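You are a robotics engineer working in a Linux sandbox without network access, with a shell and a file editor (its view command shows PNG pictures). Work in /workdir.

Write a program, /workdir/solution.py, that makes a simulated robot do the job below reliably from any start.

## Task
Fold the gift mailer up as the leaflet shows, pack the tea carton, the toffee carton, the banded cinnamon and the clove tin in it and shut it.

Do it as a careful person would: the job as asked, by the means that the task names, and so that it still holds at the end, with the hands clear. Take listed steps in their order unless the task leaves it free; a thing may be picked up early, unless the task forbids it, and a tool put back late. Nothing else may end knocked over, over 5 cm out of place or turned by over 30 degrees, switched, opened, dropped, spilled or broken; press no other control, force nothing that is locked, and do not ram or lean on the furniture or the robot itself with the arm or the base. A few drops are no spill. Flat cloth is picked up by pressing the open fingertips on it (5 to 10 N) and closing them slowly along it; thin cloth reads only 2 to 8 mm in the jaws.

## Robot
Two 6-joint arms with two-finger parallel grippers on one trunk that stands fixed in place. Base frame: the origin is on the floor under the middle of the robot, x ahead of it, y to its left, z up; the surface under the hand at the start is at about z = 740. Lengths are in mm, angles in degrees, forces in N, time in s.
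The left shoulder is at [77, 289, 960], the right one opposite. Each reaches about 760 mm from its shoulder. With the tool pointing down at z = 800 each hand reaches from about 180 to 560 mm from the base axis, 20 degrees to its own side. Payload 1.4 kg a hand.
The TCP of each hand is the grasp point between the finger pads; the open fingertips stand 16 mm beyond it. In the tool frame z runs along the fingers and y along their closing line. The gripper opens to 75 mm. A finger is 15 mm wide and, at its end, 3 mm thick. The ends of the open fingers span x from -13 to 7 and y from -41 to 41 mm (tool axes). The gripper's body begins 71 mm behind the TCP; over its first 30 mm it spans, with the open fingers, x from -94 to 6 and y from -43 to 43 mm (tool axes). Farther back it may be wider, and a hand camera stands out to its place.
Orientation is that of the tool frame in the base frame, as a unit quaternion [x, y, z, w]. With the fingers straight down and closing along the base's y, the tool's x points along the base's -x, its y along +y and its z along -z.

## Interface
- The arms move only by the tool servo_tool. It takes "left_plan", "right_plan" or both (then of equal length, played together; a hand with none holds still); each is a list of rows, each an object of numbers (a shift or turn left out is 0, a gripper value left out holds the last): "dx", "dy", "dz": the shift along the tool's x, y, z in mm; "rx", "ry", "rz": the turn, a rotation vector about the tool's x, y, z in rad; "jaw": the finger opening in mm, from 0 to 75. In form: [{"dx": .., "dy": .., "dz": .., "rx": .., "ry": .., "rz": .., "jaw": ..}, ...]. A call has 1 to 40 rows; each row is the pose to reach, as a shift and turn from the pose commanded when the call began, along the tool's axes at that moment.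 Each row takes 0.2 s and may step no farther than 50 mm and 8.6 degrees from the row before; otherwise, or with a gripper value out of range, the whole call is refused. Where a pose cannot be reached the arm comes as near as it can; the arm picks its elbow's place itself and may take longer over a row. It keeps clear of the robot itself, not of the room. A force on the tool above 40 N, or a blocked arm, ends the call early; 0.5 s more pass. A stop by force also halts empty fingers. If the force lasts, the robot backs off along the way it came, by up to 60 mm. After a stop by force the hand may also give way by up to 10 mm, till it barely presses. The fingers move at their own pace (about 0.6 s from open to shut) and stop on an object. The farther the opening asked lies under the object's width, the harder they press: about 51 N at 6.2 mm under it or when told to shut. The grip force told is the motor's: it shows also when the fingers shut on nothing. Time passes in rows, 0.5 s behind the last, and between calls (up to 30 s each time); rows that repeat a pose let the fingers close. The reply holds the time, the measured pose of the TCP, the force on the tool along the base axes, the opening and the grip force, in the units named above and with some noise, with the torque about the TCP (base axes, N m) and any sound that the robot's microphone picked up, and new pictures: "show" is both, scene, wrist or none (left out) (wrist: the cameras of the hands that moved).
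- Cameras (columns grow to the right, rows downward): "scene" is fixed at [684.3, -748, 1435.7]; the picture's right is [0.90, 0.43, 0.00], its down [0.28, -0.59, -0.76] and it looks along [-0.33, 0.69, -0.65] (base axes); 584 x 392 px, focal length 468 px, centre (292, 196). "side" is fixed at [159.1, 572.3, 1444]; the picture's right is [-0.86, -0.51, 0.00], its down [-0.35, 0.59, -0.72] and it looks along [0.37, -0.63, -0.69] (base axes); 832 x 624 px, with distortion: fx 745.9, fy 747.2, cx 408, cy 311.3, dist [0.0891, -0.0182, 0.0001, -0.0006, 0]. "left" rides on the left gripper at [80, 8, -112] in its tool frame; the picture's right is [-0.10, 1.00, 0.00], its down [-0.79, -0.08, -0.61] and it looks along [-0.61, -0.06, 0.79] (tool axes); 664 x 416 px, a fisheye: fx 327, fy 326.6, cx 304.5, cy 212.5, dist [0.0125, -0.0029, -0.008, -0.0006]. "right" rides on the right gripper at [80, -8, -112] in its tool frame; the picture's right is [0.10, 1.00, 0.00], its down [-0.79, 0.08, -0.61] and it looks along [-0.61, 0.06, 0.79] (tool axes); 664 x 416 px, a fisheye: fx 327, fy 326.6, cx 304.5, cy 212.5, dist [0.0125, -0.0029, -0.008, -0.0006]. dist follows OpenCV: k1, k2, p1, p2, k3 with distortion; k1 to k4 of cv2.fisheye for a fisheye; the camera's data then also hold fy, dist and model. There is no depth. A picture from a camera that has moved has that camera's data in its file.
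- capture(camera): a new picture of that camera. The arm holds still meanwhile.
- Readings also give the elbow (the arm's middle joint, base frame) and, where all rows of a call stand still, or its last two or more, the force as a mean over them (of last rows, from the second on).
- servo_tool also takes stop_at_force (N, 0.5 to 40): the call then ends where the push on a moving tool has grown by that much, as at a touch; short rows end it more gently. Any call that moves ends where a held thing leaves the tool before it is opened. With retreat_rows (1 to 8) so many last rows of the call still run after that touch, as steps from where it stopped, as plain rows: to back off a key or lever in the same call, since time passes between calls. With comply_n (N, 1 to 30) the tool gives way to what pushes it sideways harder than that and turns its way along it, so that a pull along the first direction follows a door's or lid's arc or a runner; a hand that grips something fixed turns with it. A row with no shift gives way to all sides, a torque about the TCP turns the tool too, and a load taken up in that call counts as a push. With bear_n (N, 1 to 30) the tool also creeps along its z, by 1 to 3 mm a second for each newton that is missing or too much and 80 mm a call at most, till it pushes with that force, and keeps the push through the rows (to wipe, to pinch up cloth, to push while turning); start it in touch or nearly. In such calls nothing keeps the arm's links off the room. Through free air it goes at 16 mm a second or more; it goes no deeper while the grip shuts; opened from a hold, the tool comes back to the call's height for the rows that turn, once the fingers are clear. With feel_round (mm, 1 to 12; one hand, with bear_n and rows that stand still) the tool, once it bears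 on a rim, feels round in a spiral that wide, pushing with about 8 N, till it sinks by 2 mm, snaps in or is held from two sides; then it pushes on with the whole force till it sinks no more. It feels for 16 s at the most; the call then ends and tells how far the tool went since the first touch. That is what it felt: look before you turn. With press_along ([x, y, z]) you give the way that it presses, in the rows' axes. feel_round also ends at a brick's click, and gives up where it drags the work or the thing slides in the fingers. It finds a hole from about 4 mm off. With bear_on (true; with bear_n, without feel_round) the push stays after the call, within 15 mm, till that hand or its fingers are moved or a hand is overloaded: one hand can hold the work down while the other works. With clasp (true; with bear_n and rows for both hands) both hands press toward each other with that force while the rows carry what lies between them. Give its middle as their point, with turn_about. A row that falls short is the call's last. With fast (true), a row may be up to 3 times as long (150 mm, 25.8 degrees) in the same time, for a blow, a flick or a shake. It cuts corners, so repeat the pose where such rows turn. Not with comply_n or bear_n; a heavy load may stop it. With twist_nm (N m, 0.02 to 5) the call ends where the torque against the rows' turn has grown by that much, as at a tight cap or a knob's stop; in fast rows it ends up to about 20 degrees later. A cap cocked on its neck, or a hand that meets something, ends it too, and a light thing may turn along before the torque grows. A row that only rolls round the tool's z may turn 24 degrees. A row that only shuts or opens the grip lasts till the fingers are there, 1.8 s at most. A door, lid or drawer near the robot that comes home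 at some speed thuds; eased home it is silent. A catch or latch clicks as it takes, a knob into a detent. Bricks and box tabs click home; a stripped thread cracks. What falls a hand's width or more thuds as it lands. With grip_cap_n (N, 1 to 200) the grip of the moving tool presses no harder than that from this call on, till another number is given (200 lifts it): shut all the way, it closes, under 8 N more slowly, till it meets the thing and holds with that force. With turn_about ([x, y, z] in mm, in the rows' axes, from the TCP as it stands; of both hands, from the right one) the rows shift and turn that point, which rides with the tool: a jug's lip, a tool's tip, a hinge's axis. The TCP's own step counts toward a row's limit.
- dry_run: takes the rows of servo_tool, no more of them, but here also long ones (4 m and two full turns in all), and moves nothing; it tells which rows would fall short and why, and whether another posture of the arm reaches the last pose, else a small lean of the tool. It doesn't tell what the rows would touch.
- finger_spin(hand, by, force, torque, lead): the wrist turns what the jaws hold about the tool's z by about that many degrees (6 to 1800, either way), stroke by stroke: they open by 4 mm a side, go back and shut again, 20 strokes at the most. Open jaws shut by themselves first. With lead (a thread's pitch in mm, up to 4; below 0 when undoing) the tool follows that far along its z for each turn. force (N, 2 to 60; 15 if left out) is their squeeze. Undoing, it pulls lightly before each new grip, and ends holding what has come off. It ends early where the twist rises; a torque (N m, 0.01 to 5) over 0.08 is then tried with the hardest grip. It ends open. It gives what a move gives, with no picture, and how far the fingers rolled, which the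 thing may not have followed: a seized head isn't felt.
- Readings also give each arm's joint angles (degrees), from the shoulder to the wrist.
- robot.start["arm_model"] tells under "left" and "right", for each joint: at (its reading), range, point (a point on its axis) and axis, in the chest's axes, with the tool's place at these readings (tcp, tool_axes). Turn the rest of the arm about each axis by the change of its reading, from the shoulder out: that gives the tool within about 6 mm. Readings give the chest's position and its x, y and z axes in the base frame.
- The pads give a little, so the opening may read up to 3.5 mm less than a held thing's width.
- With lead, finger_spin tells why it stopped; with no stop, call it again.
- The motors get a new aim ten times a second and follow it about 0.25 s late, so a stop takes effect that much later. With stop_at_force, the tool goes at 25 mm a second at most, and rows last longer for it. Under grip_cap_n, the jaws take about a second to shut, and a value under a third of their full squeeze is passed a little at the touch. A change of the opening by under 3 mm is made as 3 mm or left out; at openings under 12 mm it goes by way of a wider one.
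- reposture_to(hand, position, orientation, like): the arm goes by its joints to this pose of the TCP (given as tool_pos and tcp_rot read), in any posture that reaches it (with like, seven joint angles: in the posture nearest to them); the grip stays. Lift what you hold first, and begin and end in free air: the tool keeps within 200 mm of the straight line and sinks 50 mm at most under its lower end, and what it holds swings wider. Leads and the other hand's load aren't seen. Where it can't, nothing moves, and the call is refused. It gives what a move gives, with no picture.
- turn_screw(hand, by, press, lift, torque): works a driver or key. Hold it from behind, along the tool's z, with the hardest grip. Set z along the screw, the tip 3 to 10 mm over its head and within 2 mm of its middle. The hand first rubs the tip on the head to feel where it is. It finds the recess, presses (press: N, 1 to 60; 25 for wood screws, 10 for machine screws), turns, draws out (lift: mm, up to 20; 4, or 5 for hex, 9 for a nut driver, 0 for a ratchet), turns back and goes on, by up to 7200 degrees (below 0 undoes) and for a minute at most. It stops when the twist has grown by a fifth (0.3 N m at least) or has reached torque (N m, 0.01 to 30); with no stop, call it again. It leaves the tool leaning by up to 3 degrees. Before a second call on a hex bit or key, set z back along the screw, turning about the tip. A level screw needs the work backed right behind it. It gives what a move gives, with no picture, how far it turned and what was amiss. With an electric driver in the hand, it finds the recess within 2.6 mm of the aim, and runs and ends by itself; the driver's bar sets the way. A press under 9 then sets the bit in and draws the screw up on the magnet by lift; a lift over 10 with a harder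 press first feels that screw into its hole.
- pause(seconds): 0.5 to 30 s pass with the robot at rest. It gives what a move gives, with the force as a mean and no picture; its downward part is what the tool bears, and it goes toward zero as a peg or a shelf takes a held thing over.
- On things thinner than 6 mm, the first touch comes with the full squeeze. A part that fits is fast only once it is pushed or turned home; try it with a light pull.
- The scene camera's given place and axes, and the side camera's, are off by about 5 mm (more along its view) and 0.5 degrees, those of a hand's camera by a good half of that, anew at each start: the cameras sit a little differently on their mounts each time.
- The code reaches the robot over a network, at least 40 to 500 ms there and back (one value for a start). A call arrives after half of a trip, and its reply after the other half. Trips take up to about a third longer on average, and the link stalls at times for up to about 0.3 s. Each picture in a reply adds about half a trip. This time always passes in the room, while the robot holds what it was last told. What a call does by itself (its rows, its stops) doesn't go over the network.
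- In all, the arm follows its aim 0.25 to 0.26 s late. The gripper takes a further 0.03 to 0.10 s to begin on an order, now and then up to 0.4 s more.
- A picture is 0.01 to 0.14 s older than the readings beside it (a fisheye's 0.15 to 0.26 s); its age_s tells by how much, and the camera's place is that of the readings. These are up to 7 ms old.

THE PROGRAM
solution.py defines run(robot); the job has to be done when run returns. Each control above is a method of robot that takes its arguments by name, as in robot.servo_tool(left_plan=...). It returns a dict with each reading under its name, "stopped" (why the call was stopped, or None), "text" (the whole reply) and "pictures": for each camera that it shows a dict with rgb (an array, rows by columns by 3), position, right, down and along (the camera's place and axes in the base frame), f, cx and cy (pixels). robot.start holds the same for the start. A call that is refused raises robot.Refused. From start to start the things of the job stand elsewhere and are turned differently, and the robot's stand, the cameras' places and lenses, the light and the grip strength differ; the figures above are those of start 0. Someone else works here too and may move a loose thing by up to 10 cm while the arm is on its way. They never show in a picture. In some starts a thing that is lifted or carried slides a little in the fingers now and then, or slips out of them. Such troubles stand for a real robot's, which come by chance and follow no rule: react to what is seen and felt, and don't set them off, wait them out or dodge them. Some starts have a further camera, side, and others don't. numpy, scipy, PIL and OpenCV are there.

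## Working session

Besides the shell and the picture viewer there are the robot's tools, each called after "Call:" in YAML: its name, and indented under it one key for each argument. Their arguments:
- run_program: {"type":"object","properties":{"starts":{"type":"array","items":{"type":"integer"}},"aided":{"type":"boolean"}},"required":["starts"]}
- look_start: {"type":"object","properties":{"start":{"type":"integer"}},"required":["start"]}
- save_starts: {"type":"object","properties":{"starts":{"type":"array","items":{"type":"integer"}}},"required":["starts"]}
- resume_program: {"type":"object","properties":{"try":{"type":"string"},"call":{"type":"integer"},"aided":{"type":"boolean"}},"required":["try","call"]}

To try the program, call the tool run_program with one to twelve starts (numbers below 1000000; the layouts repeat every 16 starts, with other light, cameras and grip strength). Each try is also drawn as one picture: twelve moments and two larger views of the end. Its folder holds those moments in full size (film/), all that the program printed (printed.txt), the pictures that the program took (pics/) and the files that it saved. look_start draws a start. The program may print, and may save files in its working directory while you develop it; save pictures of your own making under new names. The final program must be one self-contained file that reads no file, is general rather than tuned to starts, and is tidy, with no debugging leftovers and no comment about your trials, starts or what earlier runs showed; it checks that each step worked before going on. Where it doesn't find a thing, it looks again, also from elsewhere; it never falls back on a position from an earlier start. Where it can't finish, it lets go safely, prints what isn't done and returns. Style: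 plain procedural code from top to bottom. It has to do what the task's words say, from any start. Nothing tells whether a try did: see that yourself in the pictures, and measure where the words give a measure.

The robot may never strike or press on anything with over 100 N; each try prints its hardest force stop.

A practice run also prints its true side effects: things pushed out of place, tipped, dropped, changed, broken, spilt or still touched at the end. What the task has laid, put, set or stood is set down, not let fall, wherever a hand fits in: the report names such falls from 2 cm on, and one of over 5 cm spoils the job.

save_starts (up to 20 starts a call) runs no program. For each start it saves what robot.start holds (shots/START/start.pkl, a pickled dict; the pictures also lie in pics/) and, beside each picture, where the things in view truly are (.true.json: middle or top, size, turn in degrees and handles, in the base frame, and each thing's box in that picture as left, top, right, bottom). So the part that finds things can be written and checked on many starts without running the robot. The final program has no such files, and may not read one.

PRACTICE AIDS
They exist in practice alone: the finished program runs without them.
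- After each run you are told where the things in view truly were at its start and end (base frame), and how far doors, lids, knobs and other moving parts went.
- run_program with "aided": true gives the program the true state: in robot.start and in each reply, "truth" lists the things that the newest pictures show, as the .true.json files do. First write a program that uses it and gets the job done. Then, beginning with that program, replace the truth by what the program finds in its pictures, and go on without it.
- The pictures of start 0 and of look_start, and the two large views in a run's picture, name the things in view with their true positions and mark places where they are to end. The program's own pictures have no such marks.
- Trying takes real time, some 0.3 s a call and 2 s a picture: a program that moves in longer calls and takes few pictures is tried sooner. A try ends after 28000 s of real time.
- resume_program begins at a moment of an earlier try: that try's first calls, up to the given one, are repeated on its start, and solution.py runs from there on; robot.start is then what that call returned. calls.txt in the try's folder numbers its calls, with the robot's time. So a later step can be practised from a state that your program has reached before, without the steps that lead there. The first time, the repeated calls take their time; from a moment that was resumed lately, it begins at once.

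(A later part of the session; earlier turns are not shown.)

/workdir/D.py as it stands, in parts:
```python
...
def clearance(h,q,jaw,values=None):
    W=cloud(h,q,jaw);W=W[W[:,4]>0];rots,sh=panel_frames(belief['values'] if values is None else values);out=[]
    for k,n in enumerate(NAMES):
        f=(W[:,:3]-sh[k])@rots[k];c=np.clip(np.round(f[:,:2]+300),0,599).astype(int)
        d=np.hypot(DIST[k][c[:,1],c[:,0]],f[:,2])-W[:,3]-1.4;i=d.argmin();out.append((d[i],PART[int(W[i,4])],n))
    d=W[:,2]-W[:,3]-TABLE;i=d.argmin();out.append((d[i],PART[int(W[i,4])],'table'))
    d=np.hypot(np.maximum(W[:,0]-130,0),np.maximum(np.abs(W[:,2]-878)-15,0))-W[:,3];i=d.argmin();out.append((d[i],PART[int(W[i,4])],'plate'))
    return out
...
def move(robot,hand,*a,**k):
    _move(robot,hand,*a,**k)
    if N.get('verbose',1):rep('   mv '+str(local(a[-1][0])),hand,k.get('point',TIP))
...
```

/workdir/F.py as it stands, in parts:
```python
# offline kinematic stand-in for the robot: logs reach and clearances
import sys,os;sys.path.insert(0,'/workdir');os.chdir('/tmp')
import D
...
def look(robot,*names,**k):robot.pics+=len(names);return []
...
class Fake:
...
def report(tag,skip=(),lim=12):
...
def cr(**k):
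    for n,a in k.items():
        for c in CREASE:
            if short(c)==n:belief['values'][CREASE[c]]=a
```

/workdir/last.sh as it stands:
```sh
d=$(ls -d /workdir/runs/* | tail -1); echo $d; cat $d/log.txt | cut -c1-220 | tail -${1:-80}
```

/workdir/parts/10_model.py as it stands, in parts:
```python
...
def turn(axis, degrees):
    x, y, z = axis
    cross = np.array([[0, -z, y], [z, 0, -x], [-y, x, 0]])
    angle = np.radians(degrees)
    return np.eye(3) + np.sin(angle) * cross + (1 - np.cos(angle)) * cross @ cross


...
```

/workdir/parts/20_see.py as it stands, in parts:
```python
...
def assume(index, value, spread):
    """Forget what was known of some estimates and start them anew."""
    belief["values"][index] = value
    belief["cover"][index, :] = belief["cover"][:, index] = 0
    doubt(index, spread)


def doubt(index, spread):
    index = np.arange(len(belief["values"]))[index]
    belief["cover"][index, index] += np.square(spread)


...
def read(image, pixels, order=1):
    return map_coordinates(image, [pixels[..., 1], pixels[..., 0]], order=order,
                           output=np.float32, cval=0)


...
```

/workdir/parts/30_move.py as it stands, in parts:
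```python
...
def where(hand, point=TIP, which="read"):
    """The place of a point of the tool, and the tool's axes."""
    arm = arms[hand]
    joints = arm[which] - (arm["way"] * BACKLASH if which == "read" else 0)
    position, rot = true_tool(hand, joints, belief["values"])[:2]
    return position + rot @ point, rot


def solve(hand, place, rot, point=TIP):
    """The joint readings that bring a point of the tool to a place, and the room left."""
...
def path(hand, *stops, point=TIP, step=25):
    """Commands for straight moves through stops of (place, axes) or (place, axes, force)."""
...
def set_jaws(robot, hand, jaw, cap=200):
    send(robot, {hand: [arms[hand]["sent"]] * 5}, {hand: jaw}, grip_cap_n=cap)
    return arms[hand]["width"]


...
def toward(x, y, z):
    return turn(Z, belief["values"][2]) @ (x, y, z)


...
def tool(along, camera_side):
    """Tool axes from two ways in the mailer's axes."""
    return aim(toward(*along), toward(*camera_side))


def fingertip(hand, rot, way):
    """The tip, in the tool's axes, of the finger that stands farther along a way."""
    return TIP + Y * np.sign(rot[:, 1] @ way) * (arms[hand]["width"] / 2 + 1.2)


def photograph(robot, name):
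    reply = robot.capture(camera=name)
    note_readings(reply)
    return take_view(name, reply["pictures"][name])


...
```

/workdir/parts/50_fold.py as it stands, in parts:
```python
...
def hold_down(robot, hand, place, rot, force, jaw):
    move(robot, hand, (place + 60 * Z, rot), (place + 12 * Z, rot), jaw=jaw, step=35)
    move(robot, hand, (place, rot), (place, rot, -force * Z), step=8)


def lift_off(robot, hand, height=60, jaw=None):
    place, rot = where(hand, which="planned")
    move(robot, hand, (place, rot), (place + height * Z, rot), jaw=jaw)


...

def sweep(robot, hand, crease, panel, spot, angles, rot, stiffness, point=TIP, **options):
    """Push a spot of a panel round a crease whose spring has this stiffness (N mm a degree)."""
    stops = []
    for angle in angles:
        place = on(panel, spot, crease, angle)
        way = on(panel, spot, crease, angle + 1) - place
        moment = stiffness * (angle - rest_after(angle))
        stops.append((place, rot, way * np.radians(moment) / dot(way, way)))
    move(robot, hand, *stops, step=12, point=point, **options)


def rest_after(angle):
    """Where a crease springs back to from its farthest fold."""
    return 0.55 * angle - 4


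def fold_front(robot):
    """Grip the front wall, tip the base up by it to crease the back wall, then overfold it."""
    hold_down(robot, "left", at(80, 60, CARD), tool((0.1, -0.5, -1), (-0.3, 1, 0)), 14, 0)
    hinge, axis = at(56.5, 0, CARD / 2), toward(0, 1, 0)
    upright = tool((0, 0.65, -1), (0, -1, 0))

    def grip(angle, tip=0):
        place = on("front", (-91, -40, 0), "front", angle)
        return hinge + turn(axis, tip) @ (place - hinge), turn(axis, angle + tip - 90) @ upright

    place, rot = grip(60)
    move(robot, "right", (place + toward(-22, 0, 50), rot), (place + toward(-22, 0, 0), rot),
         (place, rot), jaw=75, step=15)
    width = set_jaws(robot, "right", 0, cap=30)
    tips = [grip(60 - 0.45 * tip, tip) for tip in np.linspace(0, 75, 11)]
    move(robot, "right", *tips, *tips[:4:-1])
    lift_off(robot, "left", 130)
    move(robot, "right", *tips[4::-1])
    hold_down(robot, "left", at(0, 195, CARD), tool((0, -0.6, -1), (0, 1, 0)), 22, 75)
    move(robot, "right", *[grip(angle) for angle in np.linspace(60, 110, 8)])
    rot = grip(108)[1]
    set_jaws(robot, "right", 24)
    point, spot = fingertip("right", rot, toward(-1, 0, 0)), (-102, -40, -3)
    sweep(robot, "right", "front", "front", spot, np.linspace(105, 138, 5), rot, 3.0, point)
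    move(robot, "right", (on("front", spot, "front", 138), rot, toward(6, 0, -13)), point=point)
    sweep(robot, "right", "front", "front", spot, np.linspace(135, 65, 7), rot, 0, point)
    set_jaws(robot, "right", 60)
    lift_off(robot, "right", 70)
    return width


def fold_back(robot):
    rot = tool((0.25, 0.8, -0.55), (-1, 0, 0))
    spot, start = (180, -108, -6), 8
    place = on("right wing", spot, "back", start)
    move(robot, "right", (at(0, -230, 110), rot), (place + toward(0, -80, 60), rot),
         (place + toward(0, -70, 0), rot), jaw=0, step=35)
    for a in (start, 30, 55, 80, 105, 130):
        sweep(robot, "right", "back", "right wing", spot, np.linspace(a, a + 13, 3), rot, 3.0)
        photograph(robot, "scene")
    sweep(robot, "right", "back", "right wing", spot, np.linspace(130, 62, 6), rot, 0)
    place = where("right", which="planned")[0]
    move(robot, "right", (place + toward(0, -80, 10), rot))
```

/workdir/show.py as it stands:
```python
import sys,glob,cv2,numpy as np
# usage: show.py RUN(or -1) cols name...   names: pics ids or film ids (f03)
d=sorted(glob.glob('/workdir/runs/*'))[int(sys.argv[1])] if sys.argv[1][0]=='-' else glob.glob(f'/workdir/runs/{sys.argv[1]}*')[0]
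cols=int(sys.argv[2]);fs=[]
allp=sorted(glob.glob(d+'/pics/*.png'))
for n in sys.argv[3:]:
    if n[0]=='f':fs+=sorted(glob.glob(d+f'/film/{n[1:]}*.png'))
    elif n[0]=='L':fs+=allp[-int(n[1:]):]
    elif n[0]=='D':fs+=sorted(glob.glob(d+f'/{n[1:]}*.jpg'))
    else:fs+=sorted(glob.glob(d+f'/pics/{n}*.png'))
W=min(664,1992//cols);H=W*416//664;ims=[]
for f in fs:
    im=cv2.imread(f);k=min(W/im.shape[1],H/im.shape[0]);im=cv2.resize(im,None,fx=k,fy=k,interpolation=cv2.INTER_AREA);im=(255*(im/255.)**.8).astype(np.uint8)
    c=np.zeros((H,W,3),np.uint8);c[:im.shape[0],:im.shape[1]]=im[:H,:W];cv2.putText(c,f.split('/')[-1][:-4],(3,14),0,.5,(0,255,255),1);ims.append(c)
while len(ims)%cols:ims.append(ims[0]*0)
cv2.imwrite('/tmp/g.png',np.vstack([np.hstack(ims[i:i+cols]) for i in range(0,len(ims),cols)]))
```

View /tmp/g.png

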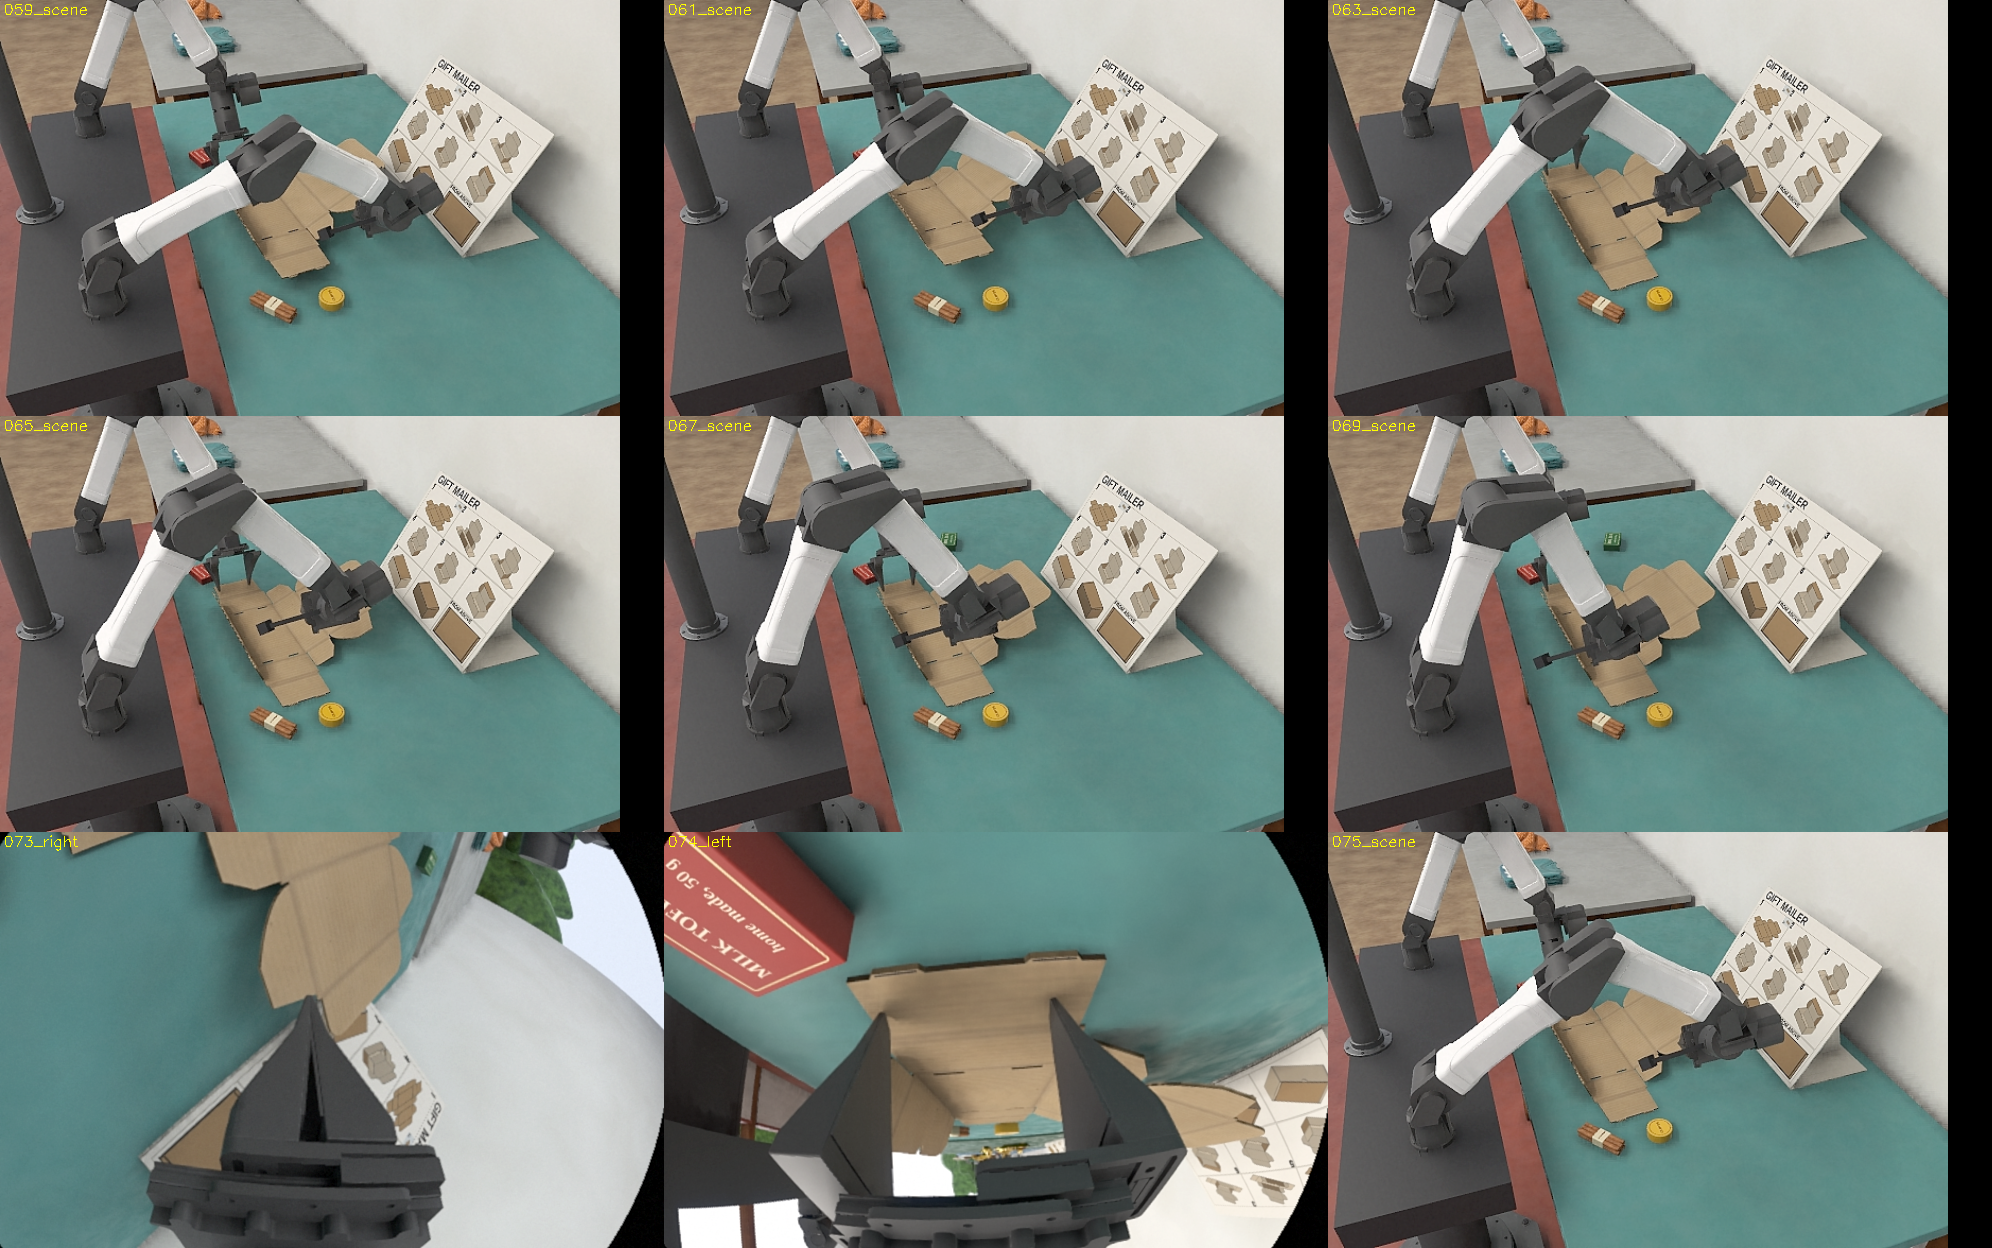

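```bash
cd /workdir && python - <<'E'
s=open('/workdir/parts/50_fold.py').read()
s=s.replace('''    hold_down(robot, "left", at(0, 195, CARD), tool((0, -0.6, -1), (0, 1, 0)), 22, 75)
    move(robot, "right", *[grip(angle) for''','''    hold_down(robot, "left", at(22, 60, CARD), tool((0.25, -0.55, -1), (0, 1, 0)), 20, 0)
    move(robot, "right", *[grip(angle) for''')
a=s.index('def fold_back(');
s=s[:a]+'''def fold_back(robot):
    """Sweep the lid up from under its wing: with the base held, then on with a side wall held."""
    rot = tool((0.25, 0.8, -0.55), (-1, 0, 0))

    def swing(spot, first, last, stiffness):
        angles = np.linspace(first, last, 2 + int(abs(last - first) / 9))
        sweep(robot, "right", "back", "right wing", spot, angles, rot, stiffness)

    spot = (180, -104, -6)
    place = on("right wing", spot, "back", 8)
    move(robot, "right", (at(0, -230, 110), rot), (place + toward(0, -85, 60), rot),
         (place + toward(0, -75, 0), rot), jaw=0, step=35)
    swing(spot, 8, 88, 3.0)
    photograph(robot, "scene")
    swing(spot, 80, 35, 0)
    lift_off(robot, "left", 90)
    hold_down(robot, "left", at(0, 205, CARD), tool((0, -0.7, -1), (0, 1, 0)), 22, 75)
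    swing(spot, 35, 110, 3.0)
    photograph(robot, "scene")
    swing((150, -80, -4), 112, 118, 3.0)
    spot = (106, -65, -4)
    sweep(robot, "right", "back", "back", spot, (120, 130, 138), rot, 3.0)
    move(robot, "right", (on("back", spot, "back", 138), rot, toward(-6, 0, -13)))
    photograph(robot, "scene")
    sweep(robot, "right", "back", "back", spot, (135, 120), rot, 0)
    swing((180, -104, -6), 112, 58, 0)
    place = where("right", which="planned")[0]
    move(robot, "right", (place + toward(0, -85, 10), rot))
'''
open('/workdir/parts/50_fold.py','w').write(s)
E
cat > /tmp/t2.py <<'E'
import sys;sys.path.insert(0,'/workdir')
from F import *
for x in(375,410):
  try:
    r=Fake(x,0,0,front=20)
    fold_front(r);report(f'ff{x}',('front','rfe'));cr(front=69,back=25)
    fold_back(r);report('fb')
    for a,u,v in((88,22,60),(138,0,205)):
        cr(back=a);q=solve('left',at(u,v,3),tool((0.25, -0.55, -1) if v<100 else (0,-.7,-1), (0, 1, 0)))[0];print(a,sorted(clearance('left',q,0 if v<100 else 75))[:3])
    for a,sp in((120,(106,-65,-4)),(138,(106,-65,-4)),(112,(150,-80,-4))):
        cr(back=a);q=solve('right',on('back',sp),tool((0.25, 0.8, -0.55), (-1, 0, 0)))[0];print(a,sorted(clearance('right',q,0))[:3])
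  except Trouble as e:print(e);report('err')
E
python /tmp/t2.py
```

```text
ff375 l n=55 room 23(J4) apart 58
ff375 r n=106 room 19(J3) apart 26 | plate arm 34@24
fb l n=31 room 34(J6) apart 180
fb r n=133 room 31(J5) apart 66 | rw finger -1@34
88 [(np.float64(12.036479477881812), 'body', 'left wing'), (np.float64(13.6334198472151), 'finger', 'base'), (np.float64(14.813107337641698), 'body', 'lid')]
138 [(np.float64(13.102902747952248), 'finger', 'left inner'), (np.float64(15.902902747952226), 'finger', 'table'), (np.float64(29.729917170518306), 'finger', 'left wing')]
120 [(np.float64(-1.3607318798794448), 'finger', 'right wing'), (np.float64(-1.0991783631738952), 'finger', 'lid'), (np.float64(1.1578017617128862), 'finger', 'back')]
138 [(np.float64(-0.806561905381093), 'finger', 'lid'), (np.float64(-0.23717207973624954), 'finger', 'back'), (np.float64(0.0388990751379501), 'finger', 'right wing')]
112 [(np.float64(-1.3582333425740791), 'finger', 'right wing'), (np.float64(1.610991336578468), 'finger', 'lid'), (np.float64(35.458089957235416), 'body', 'tuck')]
ff410 l n=55 room 23(J4) apart 58
ff410 r n=106 room 22(J4) apart 26
fb l n=31 room 33(J6) apart 180
fb r n=133 room 31(J5) apart 66 | rw finger -1@34
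88 [(np.float64(12.036479477881866), 'body', 'left wing'), (np.float64(13.63341984721419), 'finger', 'base'), (np.float64(14.813107337641634), 'body', 'lid')]
138 [(np.float64(13.10290274795168), 'finger', 'left inner'), (np.float64(15.902902747951657), 'finger', 'table'), (np.float64(29.729917170518213), 'finger', 'left wing')]
120 [(np.float64(-1.360731879881683), 'finger', 'right wing'), (np.float64(-1.0991783631766876), 'finger', 'lid'), (np.float64(1.157801761714587), 'finger', 'back')]
138 [(np.float64(-0.8065619053852162), 'finger', 'lid'), (np.float64(-0.23717207973835386), 'finger', 'back'), (np.float64(0.0388990751342424), 'finger', 'right wing')]
112 [(np.float64(-1.3582333425764082), 'finger', 'right wing'), (np.float64(1.610991336580501), 'finger', 'lid'), (np.float64(35.458089957235046), 'body', 'tuck')]
```

```bash
cd /workdir && python - <<'E'
s=open('/workdir/parts/50_fold.py').read()
a=s.index('def sweep(');b=s.index('def rest_after')
s=s[:a]+'''def against(crease, panel, spot, angle, rot, stiffness):
    """A stop that holds a crease at an angle against its spring (N mm a degree)."""
    place = on(panel, spot, crease, angle)
    way = on(panel, spot, crease, angle + 1) - place
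    moment = stiffness * (angle - rest_after(angle))
    return place, rot, way * np.radians(moment) / dot(way, way)


def steps(first, last, step=9):
    return np.linspace(first, last, 2 + int(abs(last - first) / step))


'''+s[b:]
a=s.index('    point, spot = fingertip("right"');b=s.index('    set_jaws(robot, "right", 60)')
s=s[:a]+'''    point = fingertip("right", rot, toward(-1, 0, 0))
    stops = [against("front", "front", (-102, -40, -3), a, rot, 3) for a in steps(105, 138)]
    stops.append((stops[-1][0], rot, toward(6, 0, -13)))
    stops += [against("front", "front", (-102, -40, -3), a, rot, 0) for a in steps(135, 65)]
    move(robot, "right", *stops, point=point, step=12)
'''+s[b:]
a=s.index('def fold_back(');
s=s[:a]+'''def fold_back(robot):
    """Sweep the lid up from under its wing: with the base held, then on with a side wall held."""
    def stop(angle, stiffness):
        along = [np.interp(angle, (60, 115), ends) for ends in ((0.25, -0.05), (0.8, 0.75), (-0.55, -0.65))]
        spot = [np.interp(angle, (105, 115, 125), way) for way in ((180, 150, 106), (-104, -85, -75), (-6, -4, -4))]
        return against("back", "back", spot, angle, tool(along, (-1, 0, 0)), stiffness)

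    place, rot, _ = stop(8, 0)
    move(robot, "right", (at(0, -230, 110), rot), (place + toward(0, -85, 60), rot),
         (place + toward(0, -75, 0), rot), jaw=0, step=35)
    move(robot, "right", *[stop(angle, 3) for angle in steps(8, 85)], step=15)
    photograph(robot, "scene")
    move(robot, "right", *[stop(angle, 0) for angle in steps(80, 35)])
    lift_off(robot, "left", 90)
    hold_down(robot, "left", at(0, 205, CARD), tool((0, -0.7, -1), (0, 1, 0)), 22, 75)
    move(robot, "right", *[stop(angle, 3) for angle in steps(35, 110, 6)], step=15)
    photograph(robot, "scene")
    place, rot, _ = stop(138, 0)
    move(robot, "right", *[stop(angle, 3) for angle in steps(110, 138, 4)],
         (place, rot, toward(-6, 0, -13)), step=15)
    photograph(robot, "scene")
    place, rot, _ = stop(58, 0)
    move(robot, "right", *[stop(angle, 0) for angle in steps(135, 58, 6)],
         (place + toward(0, -85, 10), rot))
    return stop
'''
open('/workdir/parts/50_fold.py','w').write(s)
E
cat > /tmp/t2.py <<'E'
import sys;sys.path.insert(0,'/workdir')
from F import *
for x in(375,410):
  try:
    r=Fake(x,0,0,front=20)
    fold_front(r);report(f'ff{x}',('front','rfe'));cr(front=69,back=25)
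    stop=fold_back(r);report('fb')
    for a in(25,60,90,105,115,125,138):
        cr(back=a);q=solve('right',*stop(a,0)[:2])[0];print(a,[(round(c[0]),)+c[1:] for c in sorted(clearance('right',q,0))[:4]])
  except Trouble as e:print(e);report('err')
E
python /tmp/t2.py
```

```text
ff375 l n=55 room 23(J4) apart 58
ff375 r n=108 room 19(J3) apart 26 | plate arm 34@24
fb l n=31 room 34(J6) apart 180
fb r n=111 room 31(J5) apart 66 | rw finger -1@33
25 [(-1, 'finger', 'right wing'), (27, 'finger', 'lid'), (42, 'finger', 'tuck'), (54, 'finger', 'right back ear')]
60 [(-1, 'finger', 'right wing'), (26, 'finger', 'lid'), (43, 'finger', 'tuck'), (63, 'finger', 'right back ear')]
90 [(2, 'finger', 'right wing'), (25, 'finger', 'lid'), (43, 'finger', 'tuck'), (72, 'finger', 'right back ear')]
105 [(0, 'finger', 'right wing'), (25, 'finger', 'lid'), (41, 'finger', 'tuck'), (71, 'finger', 'right back ear')]
115 [(1, 'finger', 'right wing'), (8, 'finger', 'lid'), (38, 'finger', 'back'), (40, 'finger', 'right back ear')]
125 [(3, 'finger', 'back'), (4, 'finger', 'right wing'), (5, 'finger', 'lid'), (6, 'finger', 'right back ear')]
138 [(6, 'finger', 'back'), (7, 'finger', 'right wing'), (7, 'finger', 'lid'), (8, 'finger', 'right back ear')]
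ff410 l n=55 room 23(J4) apart 58
ff410 r n=108 room 22(J4) apart 26
fb l n=31 room 33(J6) apart 180
fb r n=111 room 31(J5) apart 66 | rw finger -1@33
25 [(-1, 'finger', 'right wing'), (27, 'finger', 'lid'), (42, 'finger', 'tuck'), (54, 'finger', 'right back ear')]
60 [(-1, 'finger', 'right wing'), (26, 'finger', 'lid'), (43, 'finger', 'tuck'), (63, 'finger', 'right back ear')]
90 [(2, 'finger', 'right wing'), (25, 'finger', 'lid'), (43, 'finger', 'tuck'), (72, 'finger', 'right back ear')]
105 [(0, 'finger', 'right wing'), (25, 'finger', 'lid'), (41, 'finger', 'tuck'), (71, 'finger', 'right back ear')]
115 [(1, 'finger', 'right wing'), (8, 'finger', 'lid'), (38, 'finger', 'back'), (40, 'finger', 'right back ear')]
125 [(3, 'finger', 'back'), (4, 'finger', 'right wing'), (5, 'finger', 'lid'), (6, 'finger', 'right back ear')]
138 [(6, 'finger', 'back'), (7, 'finger', 'right wing'), (7, 'finger', 'lid'), (8, 'finger', 'right back ear')]
```

Call:
resume_program:
  try: "021_start4"
  call: 23
  aided: true

```text
start 4: the program ran to its end; ended at 125 s after 31 calls; force stops 0; side effects: gift left inner is still touched; picture: runs/030_start4/film.png
truly, at the start (base frame, mm): gift mailer middle [456.0, -7.0, 741.0], turned -88.0 degrees; tea carton middle [565.0, 373.0, 750.0], turned 68.0 degrees; gift mailer inside top [460.0, -7.0, 743.0], turned -88.0 degrees; toffee carton middle [311.0, 275.0, 749.0], turned 109.0 degrees; banded cinnamon middle [339.0, -291.0, 749.0], turned 128.0 degrees; clove tin middle [448.0, -308.0, 749.0], turned 89.0 degrees; gift mailer left front ear middle [364.0, 114.0, 741.0], turned to -0.0 degrees (shut 90.0, open 0.0); gift mailer left inner wall middle [447.0, 197.0, 741.0], turned to 0.0 degrees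 (shut 90.0, open 0.0); gift mailer left wall top middle [449.0, 163.0, 741.0], turned to 0.0 degrees (shut 90.0, open 0.0); gift mailer right front ear middle [375.0, -135.0, 741.0], turned to -0.0 degrees (shut 90.0, open 0.0); gift mailer left outer wall middle [450.0, 128.0, 741.0], turned to -0.0 degrees (shut 90.0, open 0.0); gift mailer front wall middle [368.0, -11.0, 741.0], turned to 0.0 degrees (shut 90.0, open 0.0); gift mailer right outer wall middle [462.0, -142.0, 741.0], turned to -0.0 degrees (shut 90.0, open 0.0); gift mailer right wall top middle [463.0, -176.0, 741.0], turned to 0.0 degrees (shut 90.0, open 0.0); gift mailer right inner wall middle [465.0, -211.0, 741.0], turned to 0.0 degrees (shut 90.0, open 0.0); gift mailer left back ear middle [537.0, 122.0, 741.0], turned to 0.0 degrees (shut 90.0, open 0.0)
truly, at the end (base frame, mm): gift mailer middle [404.0, -12.0, 742.0], turned -85.0 degrees; tea carton middle [565.0, 373.0, 750.0], turned 68.0 degrees; gift mailer inside top [408.0, -11.0, 743.0], turned -85.0 degrees; toffee carton middle [311.0, 275.0, 749.0], turned 109.0 degrees; banded cinnamon middle [339.0, -291.0, 749.0], turned 128.0 degrees; clove tin middle [448.0, -308.0, 749.0], turned 89.0 degrees; gift mailer left inner wall middle [386.0, 192.0, 741.0], turned to 0.1 degrees (shut 90.0, open 0.0); gift mailer left wall top middle [389.0, 158.0, 741.0], turned to -0.1 degrees (shut 90.0, open 0.0); gift mailer left outer wall middle [392.0, 123.0, 741.0], turned to -0.0 degrees (shut 90.0, open 0.0); gift mailer left front ear middle [322.0, 106.0, 768.0], turned to 0.3 degrees (shut 90.0, open 0.0); gift mailer right lid wing middle [576.0, -109.0, 796.0], turned to 29.4 degrees (shut 90.0, open 0.0); gift mailer left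 back ear middle [477.0, 121.0, 753.0], turned to 0.2 degrees (shut 90.0, open 0.0); gift mailer right back ear middle [500.0, -128.0, 753.0], turned to 0.1 degrees (shut 90.0, open 0.0); gift mailer right inner wall middle [423.0, -215.0, 742.0], turned to -0.0 degrees (shut 90.0, open 0.0); gift mailer right wall top middle [420.0, -181.0, 742.0], turned to 0.6 degrees (shut 90.0, open 0.0); gift mailer right outer wall middle [417.0, -146.0, 742.0], turned to 0.2 degrees (shut 90.0, open 0.0)
truly, parts that move: gift mailer left front ear turns from 90 (shut) to 0 (open) degrees: -0 at the start, -0 to 0.3 on the way, 0.3 at the end; gift mailer left inner wall turns from 90 (shut) to 0 (open) degrees: 0 at the start, -0.4 to 0.1 on the way, 0.1 at the end; gift mailer left wall top turns from 90 (shut) to 0 (open) degrees: 0 at the start, -0.3 to 0.7 on the way, -0.1 at the end; gift mailer right front ear turns from 90 (shut) to 0 (open) degrees: -0 at the start, -0 to 0.1 on the way, 0 at the end; gift mailer left outer wall turns from 90 (shut) to 0 (open) degrees: -0 at the start, -0.1 to 2.3 on the way, -0 at the end; gift mailer front wall turns from 90 (shut) to 0 (open) degrees: 0 at the start, 0 to 107.1 on the way, 60.3 at the end; gift mailer right outer wall turns from 90 (shut) to 0 (open) degrees: -0 at the start, -0 to 0.7 on the way, 0.2 at the end; gift mailer right wall top turns from 90 (shut) to 0 (open) degrees: 0 at the start, 0 to 0.8 on the way, 0.6 at the end
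```

```bash
cd /workdir && ./last.sh 22; python show.py -1 3 L6
```

```text
/workdir/runs/030_start4
   mv [-38.8 -40.  104.2] r [-35.9 -43.1 106.6] F [ 0.2  1.1 -1.4] w 2.7 [404 -13 4 t36] front=44 back=36 lo=2
   mv [ 80.   60.  132.8] l [ 80.9  60.7 130. ] F [ 0.1 -0.3 -0.1] w 0.0 [405 -13 4 t35] front=44 back=35
   mv [-73.8 -40.   31.3] r [-68.4 -39.5  35.2] F [ 0.2  1.3 -2.6] w 2.8 [398 -11 3] front=57 back=23
   mv [22.  60.  14.8] l [17.8 60.3 14. ] F [ 0.4 -0.1 -0.4] w 0.0 [398 -11 3] front=57 back=23
   mv [22.  60.   2.8] l [13.9 65.   2.5] F [  1.5  -1.4 -23.7] w 0.0 [398 -11 3] front=57 back=23
   mv [-44.7 -40.   33.8] r [-36.8 -40.3  40.3] F [-1.1  1.5 -2.5] w 2.8 [399 -11 3] front=107 back=23
   mv [-78.4 -40.   41.4] r [-79.3 -40.3  42.2] F [ 0.1  0.1 -0.5] w 23.9 [399 -11 3] front=67 back=23
   mv [-65.9 -40.  107.3] r [-66.2 -40.1 107.8] F [ 0.1 -0.1  0.1] w 59.8 [399 -11 3] front=60 back=23
('front', 6.6) r [-66.2 -40.1 107.8] F [ 0.1 -0.1  0.1] w 59.8 [399 -11 3] front=60 back=23
  fit ['9ri', '10sc'] 1011 0.39 [399 -11 3][398.7 -10.4   3.1] front=60/61 back=23/22
SAVED c call 39 t 88.0 [399 -11 3][398.7 -10.4   3.1] front=60/61 back=23/22
   mv [ 179.6 -179.    12.6] r [ 177.9 -180.6   12. ] F [ 0.8  0.8 -1. ] w 0.0 [399 -11 3] front=60 back=23
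   mv [  73.2 -104.   123.9] r [  79.5 -112.1  115.7] F [-2.6  0.8  1.5] w 0.0 [403 -11 5] front=60 back=63 lid=4 rw=66
   mv [ 161.1 -104.    67.3] r [ 160.8 -105.4   68.1] F [-0.1  0.3 -0.2] w 0.0 [404 -11 5] front=60 back=21 rw=29
   mv [13.4 57.9 92.8] l [11.8 57.3 91.3] F [-0.4  0.3  1.5] w 0.0 [408 -11 5 t21] front=60 back=22 rw=29
   mv [ -0.  205.   14.8] l [ -2.1 207.2  12.6] F [-0.1 -0.1  0.6] w 74.8 [404 -12 5 t2] front=60? back=22 rw=29
   mv [ -0.  205.    2.8] l [ -5.9 208.9   3.6] F [  0.4  -1.4 -25.1] w 74.8 [404 -12 5] front=60? back=22 rw=29
   mv [ 24.1 -94.5 105.1] r [ 14.7 -94.4 100.1] F [ 0.  -0.3 -0. ] w 0.0 [404 -12 5] front=60? back=22? rw=29?
   mv [ 22.4 -75.   37.5] r [ -8.3 -91.    5.2] F [-2.1  0.3 -4.3] w 0.0 [404 -12 5] front=60 back=22? rw=29?
   mv [ 127. -189.  113.] r [ 126.6 -188.6  113.2] F [-1.  -0.7  0.7] w 0.0 [404 -12 5] front=60? back=22? rw=29
  fit ['11ri', '12le', '13sc'] 722 0.49 [404 -12 5][403.4 -13.8   5. ] front=60?/60 back=22?/41 rw=29/-0
SAVED d call 54 t 124.5 [404 -12 5][403.4 -13.8   5. ] front=60?/60 back=22?/41 rw=29/-0
```

View /tmp/g.png

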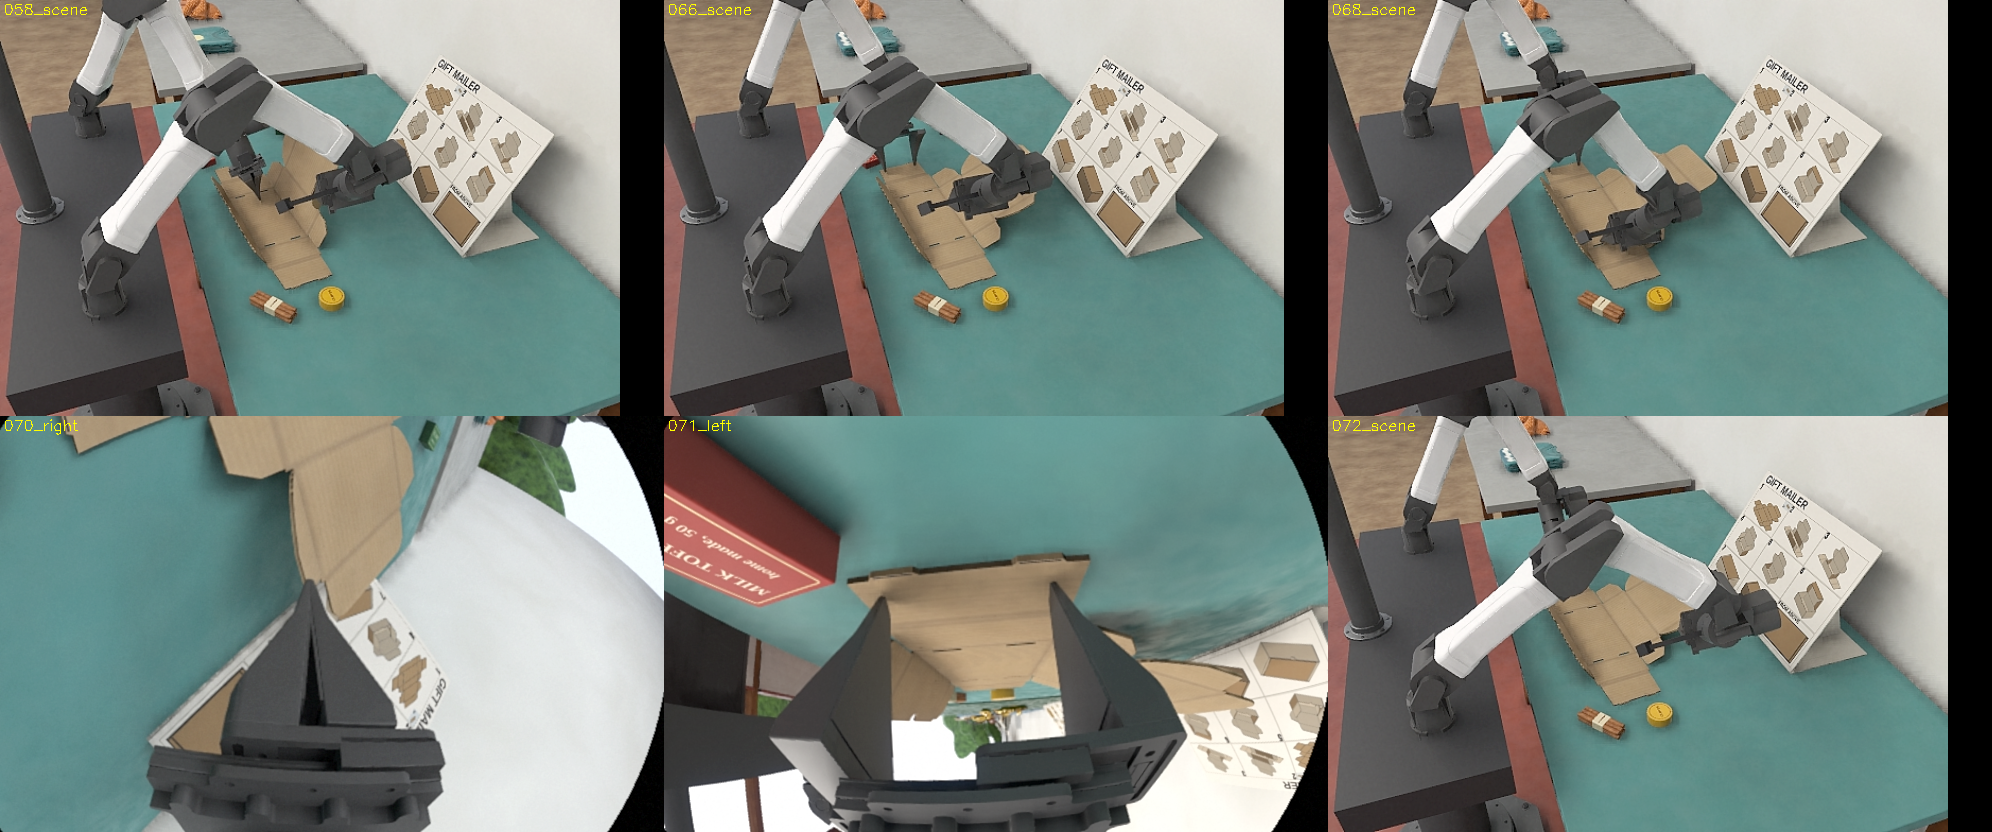

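```bash
cd /workdir
python - <<'E'
s=open('/workdir/parts/50_fold.py').read()
s=s.replace('''    move(robot, "right", *[grip(angle) for angle in np.linspace(60, 110, 8)])
''','''    doubt(PLACE, (8, 8, 3))
    assume(CREASE["front"], 57, 5)
    assume(CREASE["back"], 23, 6)
    look(robot, "left", "right")
    move(robot, "right", *[grip(angle) for angle in np.linspace(60, 110, 8)])
''').replace('''    hinge, axis = at(56.5, 0, CARD / 2), toward(0, 1, 0)
    upright = tool((0, 0.65, -1), (0, -1, 0))

    def grip(angle, tip=0):
        place = on("front", (-91, -40, 0), "front", angle)
        return hinge + turn(axis, tip) @ (place - hinge), turn(axis, angle + tip - 90) @ upright
''','''
    def grip(angle, tip=0):
        hinge, axis = at(56.5, 0, CARD / 2), toward(0, 1, 0)
        place = on("front", (-91, -40, 0), "front", angle)
        return (hinge + turn(axis, tip) @ (place - hinge),
                turn(axis, angle + tip - 90) @ tool((0, 0.65, -1), (0, -1, 0)))
''')
a=s.index('def fold_back(');
s=s[:a]+'''def between(value, table):
    """Read off a table of {value: point} by straight lines."""
    return np.array([np.interp(value, list(table), column) for column in zip(*table.values())])


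def fold_back(robot):
    """Sweep the lid up from behind: first with the base held, then on with a side wall held."""
    def stop(angle, stiffness):
        along = between(angle, {20: (0.55, 0.7, -0.45), 50: (0.3, 0.8, -0.5), 100: (-0.2, 0.8, -0.55),
                                135: (0, 0.75, -0.65)})
        spot = between(angle, {20: (246, -55, -6), 85: (246, -60, -6), 100: (215, -60, -5),
                               122: (128, -65, -5)})
        return against("back", "back", spot, angle, tool(along, (-1, 0, 0)), stiffness)

    place, rot, _ = stop(10, 0)
    move(robot, "right", (at(30, -230, 120), rot), (place + toward(-35, -120, 60), rot),
         (place + toward(0, -75, 5), rot), jaw=0, step=35)
    move(robot, "right", *[stop(angle, 3) for angle in steps(10, 85)], step=15)
    photograph(robot, "scene")
    move(robot, "right", *[stop(angle, 0) for angle in steps(80, 28)])
    lift_off(robot, "left", 90)
    hold_down(robot, "left", at(0, 205, CARD), tool((0, -0.7, -1), (0, 1, 0)), 22, 75)
    move(robot, "right", *[stop(angle, 3) for angle in steps(28, 105, 6)], step=15)
    photograph(robot, "scene")
    place, rot, _ = stop(138, 0)
    move(robot, "right", *[stop(angle, 3) for angle in steps(105, 138, 3)],
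         (place, rot, toward(-4, 0, -8)), step=15)
    photograph(robot, "scene")
    place, rot, _ = stop(58, 0)
    move(robot, "right", *[stop(angle, 0) for angle in steps(135, 58, 6)],
         (place + toward(0, -130, 20), rot))
    return stop
'''
open('/workdir/parts/50_fold.py','w').write(s)
E
sed -i 's/for a in(25,60,90,105,115,125,138)/for a in(25,50,70,85,92,100,110,122,138)/' /tmp/t2.py; python /tmp/t2.py | tail -13
```

```text
ff410 l n=55 room 23(J4) apart 58
ff410 r n=108 room 22(J4) apart 26
fb l n=31 room 33(J6) apart 124
fb r n=134 room 21(J4) apart 65 | lid finger -1@33 | tuck finger -1@36 | rbe cam 12@33 | rw finger -1@33
25 [(0, 'finger', 'tuck'), (4, 'finger', 'lid'), (12, 'finger', 'right wing'), (63, 'cam', 'right back ear')]
50 [(-1, 'finger', 'tuck'), (14, 'finger', 'lid'), (22, 'finger', 'right wing'), (117, 'body', 'right back ear')]
70 [(-1, 'finger', 'tuck'), (19, 'finger', 'lid'), (28, 'finger', 'right wing'), (129, 'finger', 'back')]
85 [(0, 'finger', 'tuck'), (23, 'finger', 'lid'), (31, 'finger', 'right wing'), (133, 'finger', 'back')]
92 [(0, 'finger', 'tuck'), (10, 'finger', 'lid'), (19, 'finger', 'right wing'), (119, 'finger', 'back')]
100 [(2, 'finger', 'lid'), (3, 'finger', 'tuck'), (6, 'finger', 'right wing'), (100, 'finger', 'back')]
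110 [(3, 'finger', 'lid'), (5, 'finger', 'right wing'), (24, 'finger', 'tuck'), (61, 'finger', 'back')]
122 [(4, 'finger', 'lid'), (6, 'finger', 'right wing'), (18, 'finger', 'back'), (25, 'finger', 'right back ear')]
138 [(6, 'finger', 'lid'), (9, 'finger', 'right wing'), (19, 'finger', 'back'), (26, 'finger', 'right back ear')]
```

```bash
cd /workdir && python - <<'E'
s=open('/workdir/parts/50_fold.py').read()
a=s.index('def fold_back(');
s=s[:a]+'''def fold_back(robot):
    """Sweep the lid up from behind: first with the base held, then on with a side wall held."""
    def stop(angle, stiffness):
        along = between(angle, {20: (0.5, 0.75, -0.45), 50: (0.3, 0.8, -0.5),
                                100: (-0.2, 0.8, -0.55), 135: (0, 0.75, -0.65)})
        spot = between(angle, {20: (250, -88, -7), 85: (245, -85, -7), 100: (215, -85, -11),
                               122: (140, -85, -13)})
        return against("back", "back", spot, angle, tool(along, (-1, 0, 0)), stiffness)

    point, start = TIP - 27 * Z, belief["values"][CREASE["back"]] - 4
    place, rot, _ = stop(start, 0)
    move(robot, "right", (at(30, -200, 130), rot), (place - 60 * rot[:, 2] + toward(-20, -30, 15), rot),
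         (place - 45 * rot[:, 2], rot), (place, rot), point=point, jaw=0)
    move(robot, "right", *[stop(angle, 3) for angle in steps(start, 85)], point=point, step=15)
    photograph(robot, "scene")
    move(robot, "right", *[stop(angle, 0) for angle in steps(80, 32)], point=point)
    lift_off(robot, "left", 90)
    hold_down(robot, "left", at(0, 205, CARD), tool((0, -0.7, -1), (0, 1, 0)), 22, 75)
    move(robot, "right", *[stop(angle, 3) for angle in steps(32, 105, 6)], point=point, step=15)
    photograph(robot, "scene")
    place, rot, _ = stop(138, 0)
    move(robot, "right", *[stop(angle, 3) for angle in steps(105, 138, 3)],
         (place, rot, toward(-4, 0, -8)), point=point, step=15)
    photograph(robot, "scene")
    place, rot, _ = stop(60, 0)
    move(robot, "right", *[stop(angle, 0) for angle in steps(135, 60, 6)],
         (place - 70 * rot[:, 2], rot), point=point)
    return stop
'''
open('/workdir/parts/50_fold.py','w').write(s)
E
sed -i 's/\*stop(a,0)\[:2\])\[0\]/*stop(a,0)[:2],TIP-27*Z)[0]/' /tmp/t2.py; python /tmp/t2.py | tail -11
```

```text
fb l n=31 room 33(J6) apart 152
fb r n=124 room 23(J4) apart 61 | lid finger 10@33 | tuck finger -1@32 | rw body 10@32
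25 [(-1, 'finger', 'tuck'), (10, 'finger', 'lid'), (11, 'body', 'right wing'), (50, 'cam', 'right back ear')]
50 [(0, 'finger', 'tuck'), (9, 'finger', 'lid'), (14, 'finger', 'right wing'), (113, 'body', 'right back ear')]
70 [(-1, 'finger', 'tuck'), (7, 'finger', 'lid'), (15, 'finger', 'right wing'), (117, 'finger', 'back')]
85 [(-1, 'finger', 'tuck'), (7, 'finger', 'lid'), (15, 'finger', 'right wing'), (117, 'finger', 'back')]
92 [(-1, 'finger', 'lid'), (-1, 'finger', 'tuck'), (3, 'finger', 'right wing'), (104, 'finger', 'back')]
100 [(0, 'finger', 'lid'), (2, 'finger', 'right wing'), (6, 'finger', 'tuck'), (86, 'finger', 'back')]
110 [(0, 'finger', 'lid'), (3, 'finger', 'right wing'), (28, 'finger', 'tuck'), (53, 'finger', 'back')]
122 [(1, 'finger', 'lid'), (4, 'finger', 'right wing'), (16, 'finger', 'back'), (23, 'finger', 'right back ear')]
138 [(1, 'finger', 'lid'), (4, 'finger', 'right wing'), (15, 'finger', 'back'), (22, 'finger', 'right back ear')]
```

Call:
resume_program:
  try: "021_start4"
  call: 23
  aided: true

```text
start 4: the program ran to its end; ended at 129 s after 33 calls; force stops 0; side effects: gift left inner is still touched; picture: runs/031_start4/film.png
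truly, at the start (base frame, mm): gift mailer middle [456.0, -7.0, 741.0], turned -88.0 degrees; tea carton middle [565.0, 373.0, 750.0], turned 68.0 degrees; gift mailer inside top [460.0, -7.0, 743.0], turned -88.0 degrees; toffee carton middle [311.0, 275.0, 749.0], turned 109.0 degrees; banded cinnamon middle [339.0, -291.0, 749.0], turned 128.0 degrees; clove tin middle [448.0, -308.0, 749.0], turned 89.0 degrees; gift mailer left front ear middle [364.0, 114.0, 741.0], turned to -0.0 degrees (shut 90.0, open 0.0); gift mailer left inner wall middle [447.0, 197.0, 741.0], turned to 0.0 degrees (shut 90.0, open 0.0); gift mailer left wall top middle [449.0, 163.0, 741.0], turned to 0.0 degrees (shut 90.0, open 0.0); gift mailer right front ear middle [375.0, -135.0, 741.0], turned to -0.0 degrees (shut 90.0, open 0.0); gift mailer left outer wall middle [450.0, 128.0, 741.0], turned to -0.0 degrees (shut 90.0, open 0.0); gift mailer front wall middle [368.0, -11.0, 741.0], turned to 0.0 degrees (shut 90.0, open 0.0); gift mailer right outer wall middle [462.0, -142.0, 741.0], turned to -0.0 degrees (shut 90.0, open 0.0); gift mailer right wall top middle [463.0, -176.0, 741.0], turned to 0.0 degrees (shut 90.0, open 0.0); gift mailer right inner wall middle [465.0, -211.0, 741.0], turned to 0.0 degrees (shut 90.0, open 0.0); gift mailer left back ear middle [537.0, 122.0, 741.0], turned to 0.0 degrees (shut 90.0, open 0.0)
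truly, at the end (base frame, mm): gift mailer middle [395.0, -15.0, 742.0], turned -86.0 degrees; tea carton middle [565.0, 373.0, 750.0], turned 68.0 degrees; gift mailer inside top [399.0, -15.0, 743.0], turned -86.0 degrees; toffee carton middle [311.0, 275.0, 749.0], turned 109.0 degrees; banded cinnamon middle [339.0, -291.0, 749.0], turned 128.0 degrees; clove tin middle [448.0, -308.0, 749.0], turned 89.0 degrees; gift mailer left inner wall middle [381.0, 189.0, 741.0], turned to 0.4 degrees (shut 90.0, open 0.0); gift mailer left wall top middle [383.0, 155.0, 741.0], turned to -0.2 degrees (shut 90.0, open 0.0); gift mailer left outer wall middle [386.0, 120.0, 742.0], turned to -0.2 degrees (shut 90.0, open 0.0); gift mailer right lid wing middle [494.0, -124.0, 855.0], turned to 0.4 degrees (shut 90.0, open 0.0); gift mailer left front ear middle [318.0, 105.0, 769.0], turned to 0.3 degrees (shut 90.0, open 0.0); gift mailer left back ear middle [452.0, 114.0, 770.0], turned to -1.0 degrees (shut 90.0, open 0.0); gift mailer tuck flap middle [510.0, -7.0, 934.0], turned to 0.1 degrees (shut 90.0, open 0.0); gift mailer lid middle [486.0, -9.0, 854.0], turned to 1.2 degrees (shut 90.0, open 0.0); gift mailer left lid wing middle [478.0, 106.0, 855.0], turned to 0.3 degrees (shut 90.0, open 0.0); gift mailer right back ear middle [470.0, -135.0, 770.0], turned to -1.0 degrees (shut 90.0, open 0.0)
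truly, parts that move: gift mailer left front ear turns from 90 (shut) to 0 (open) degrees: -0 at the start, -0 to 0.3 on the way, 0.3 at the end; gift mailer left inner wall turns from 90 (shut) to 0 (open) degrees: 0 at the start, 0 to 0.4 on the way, 0.4 at the end; gift mailer left wall top turns from 90 (shut) to 0 (open) degrees: 0 at the start, -0.4 to 0.7 on the way, -0.2 at the end; gift mailer right front ear turns from 90 (shut) to 0 (open) degrees: -0 at the start, -0 to 0.1 on the way, 0 at the end; gift mailer left outer wall turns from 90 (shut) to 0 (open) degrees: -0 at the start, -0.2 to 2.1 on the way, -0.2 at the end; gift mailer front wall turns from 90 (shut) to 0 (open) degrees: 0 at the start, 0 to 108.5 on the way, 66 at the end; gift mailer right outer wall turns from 90 (shut) to 0 (open) degrees: -0 at the start, -0 to 0.9 on the way, 0 at the end; gift mailer right wall top turns from 90 (shut) to 0 (open) degrees: 0 at the start, 0 to 0.8 on the way, 0.7 at the end
```

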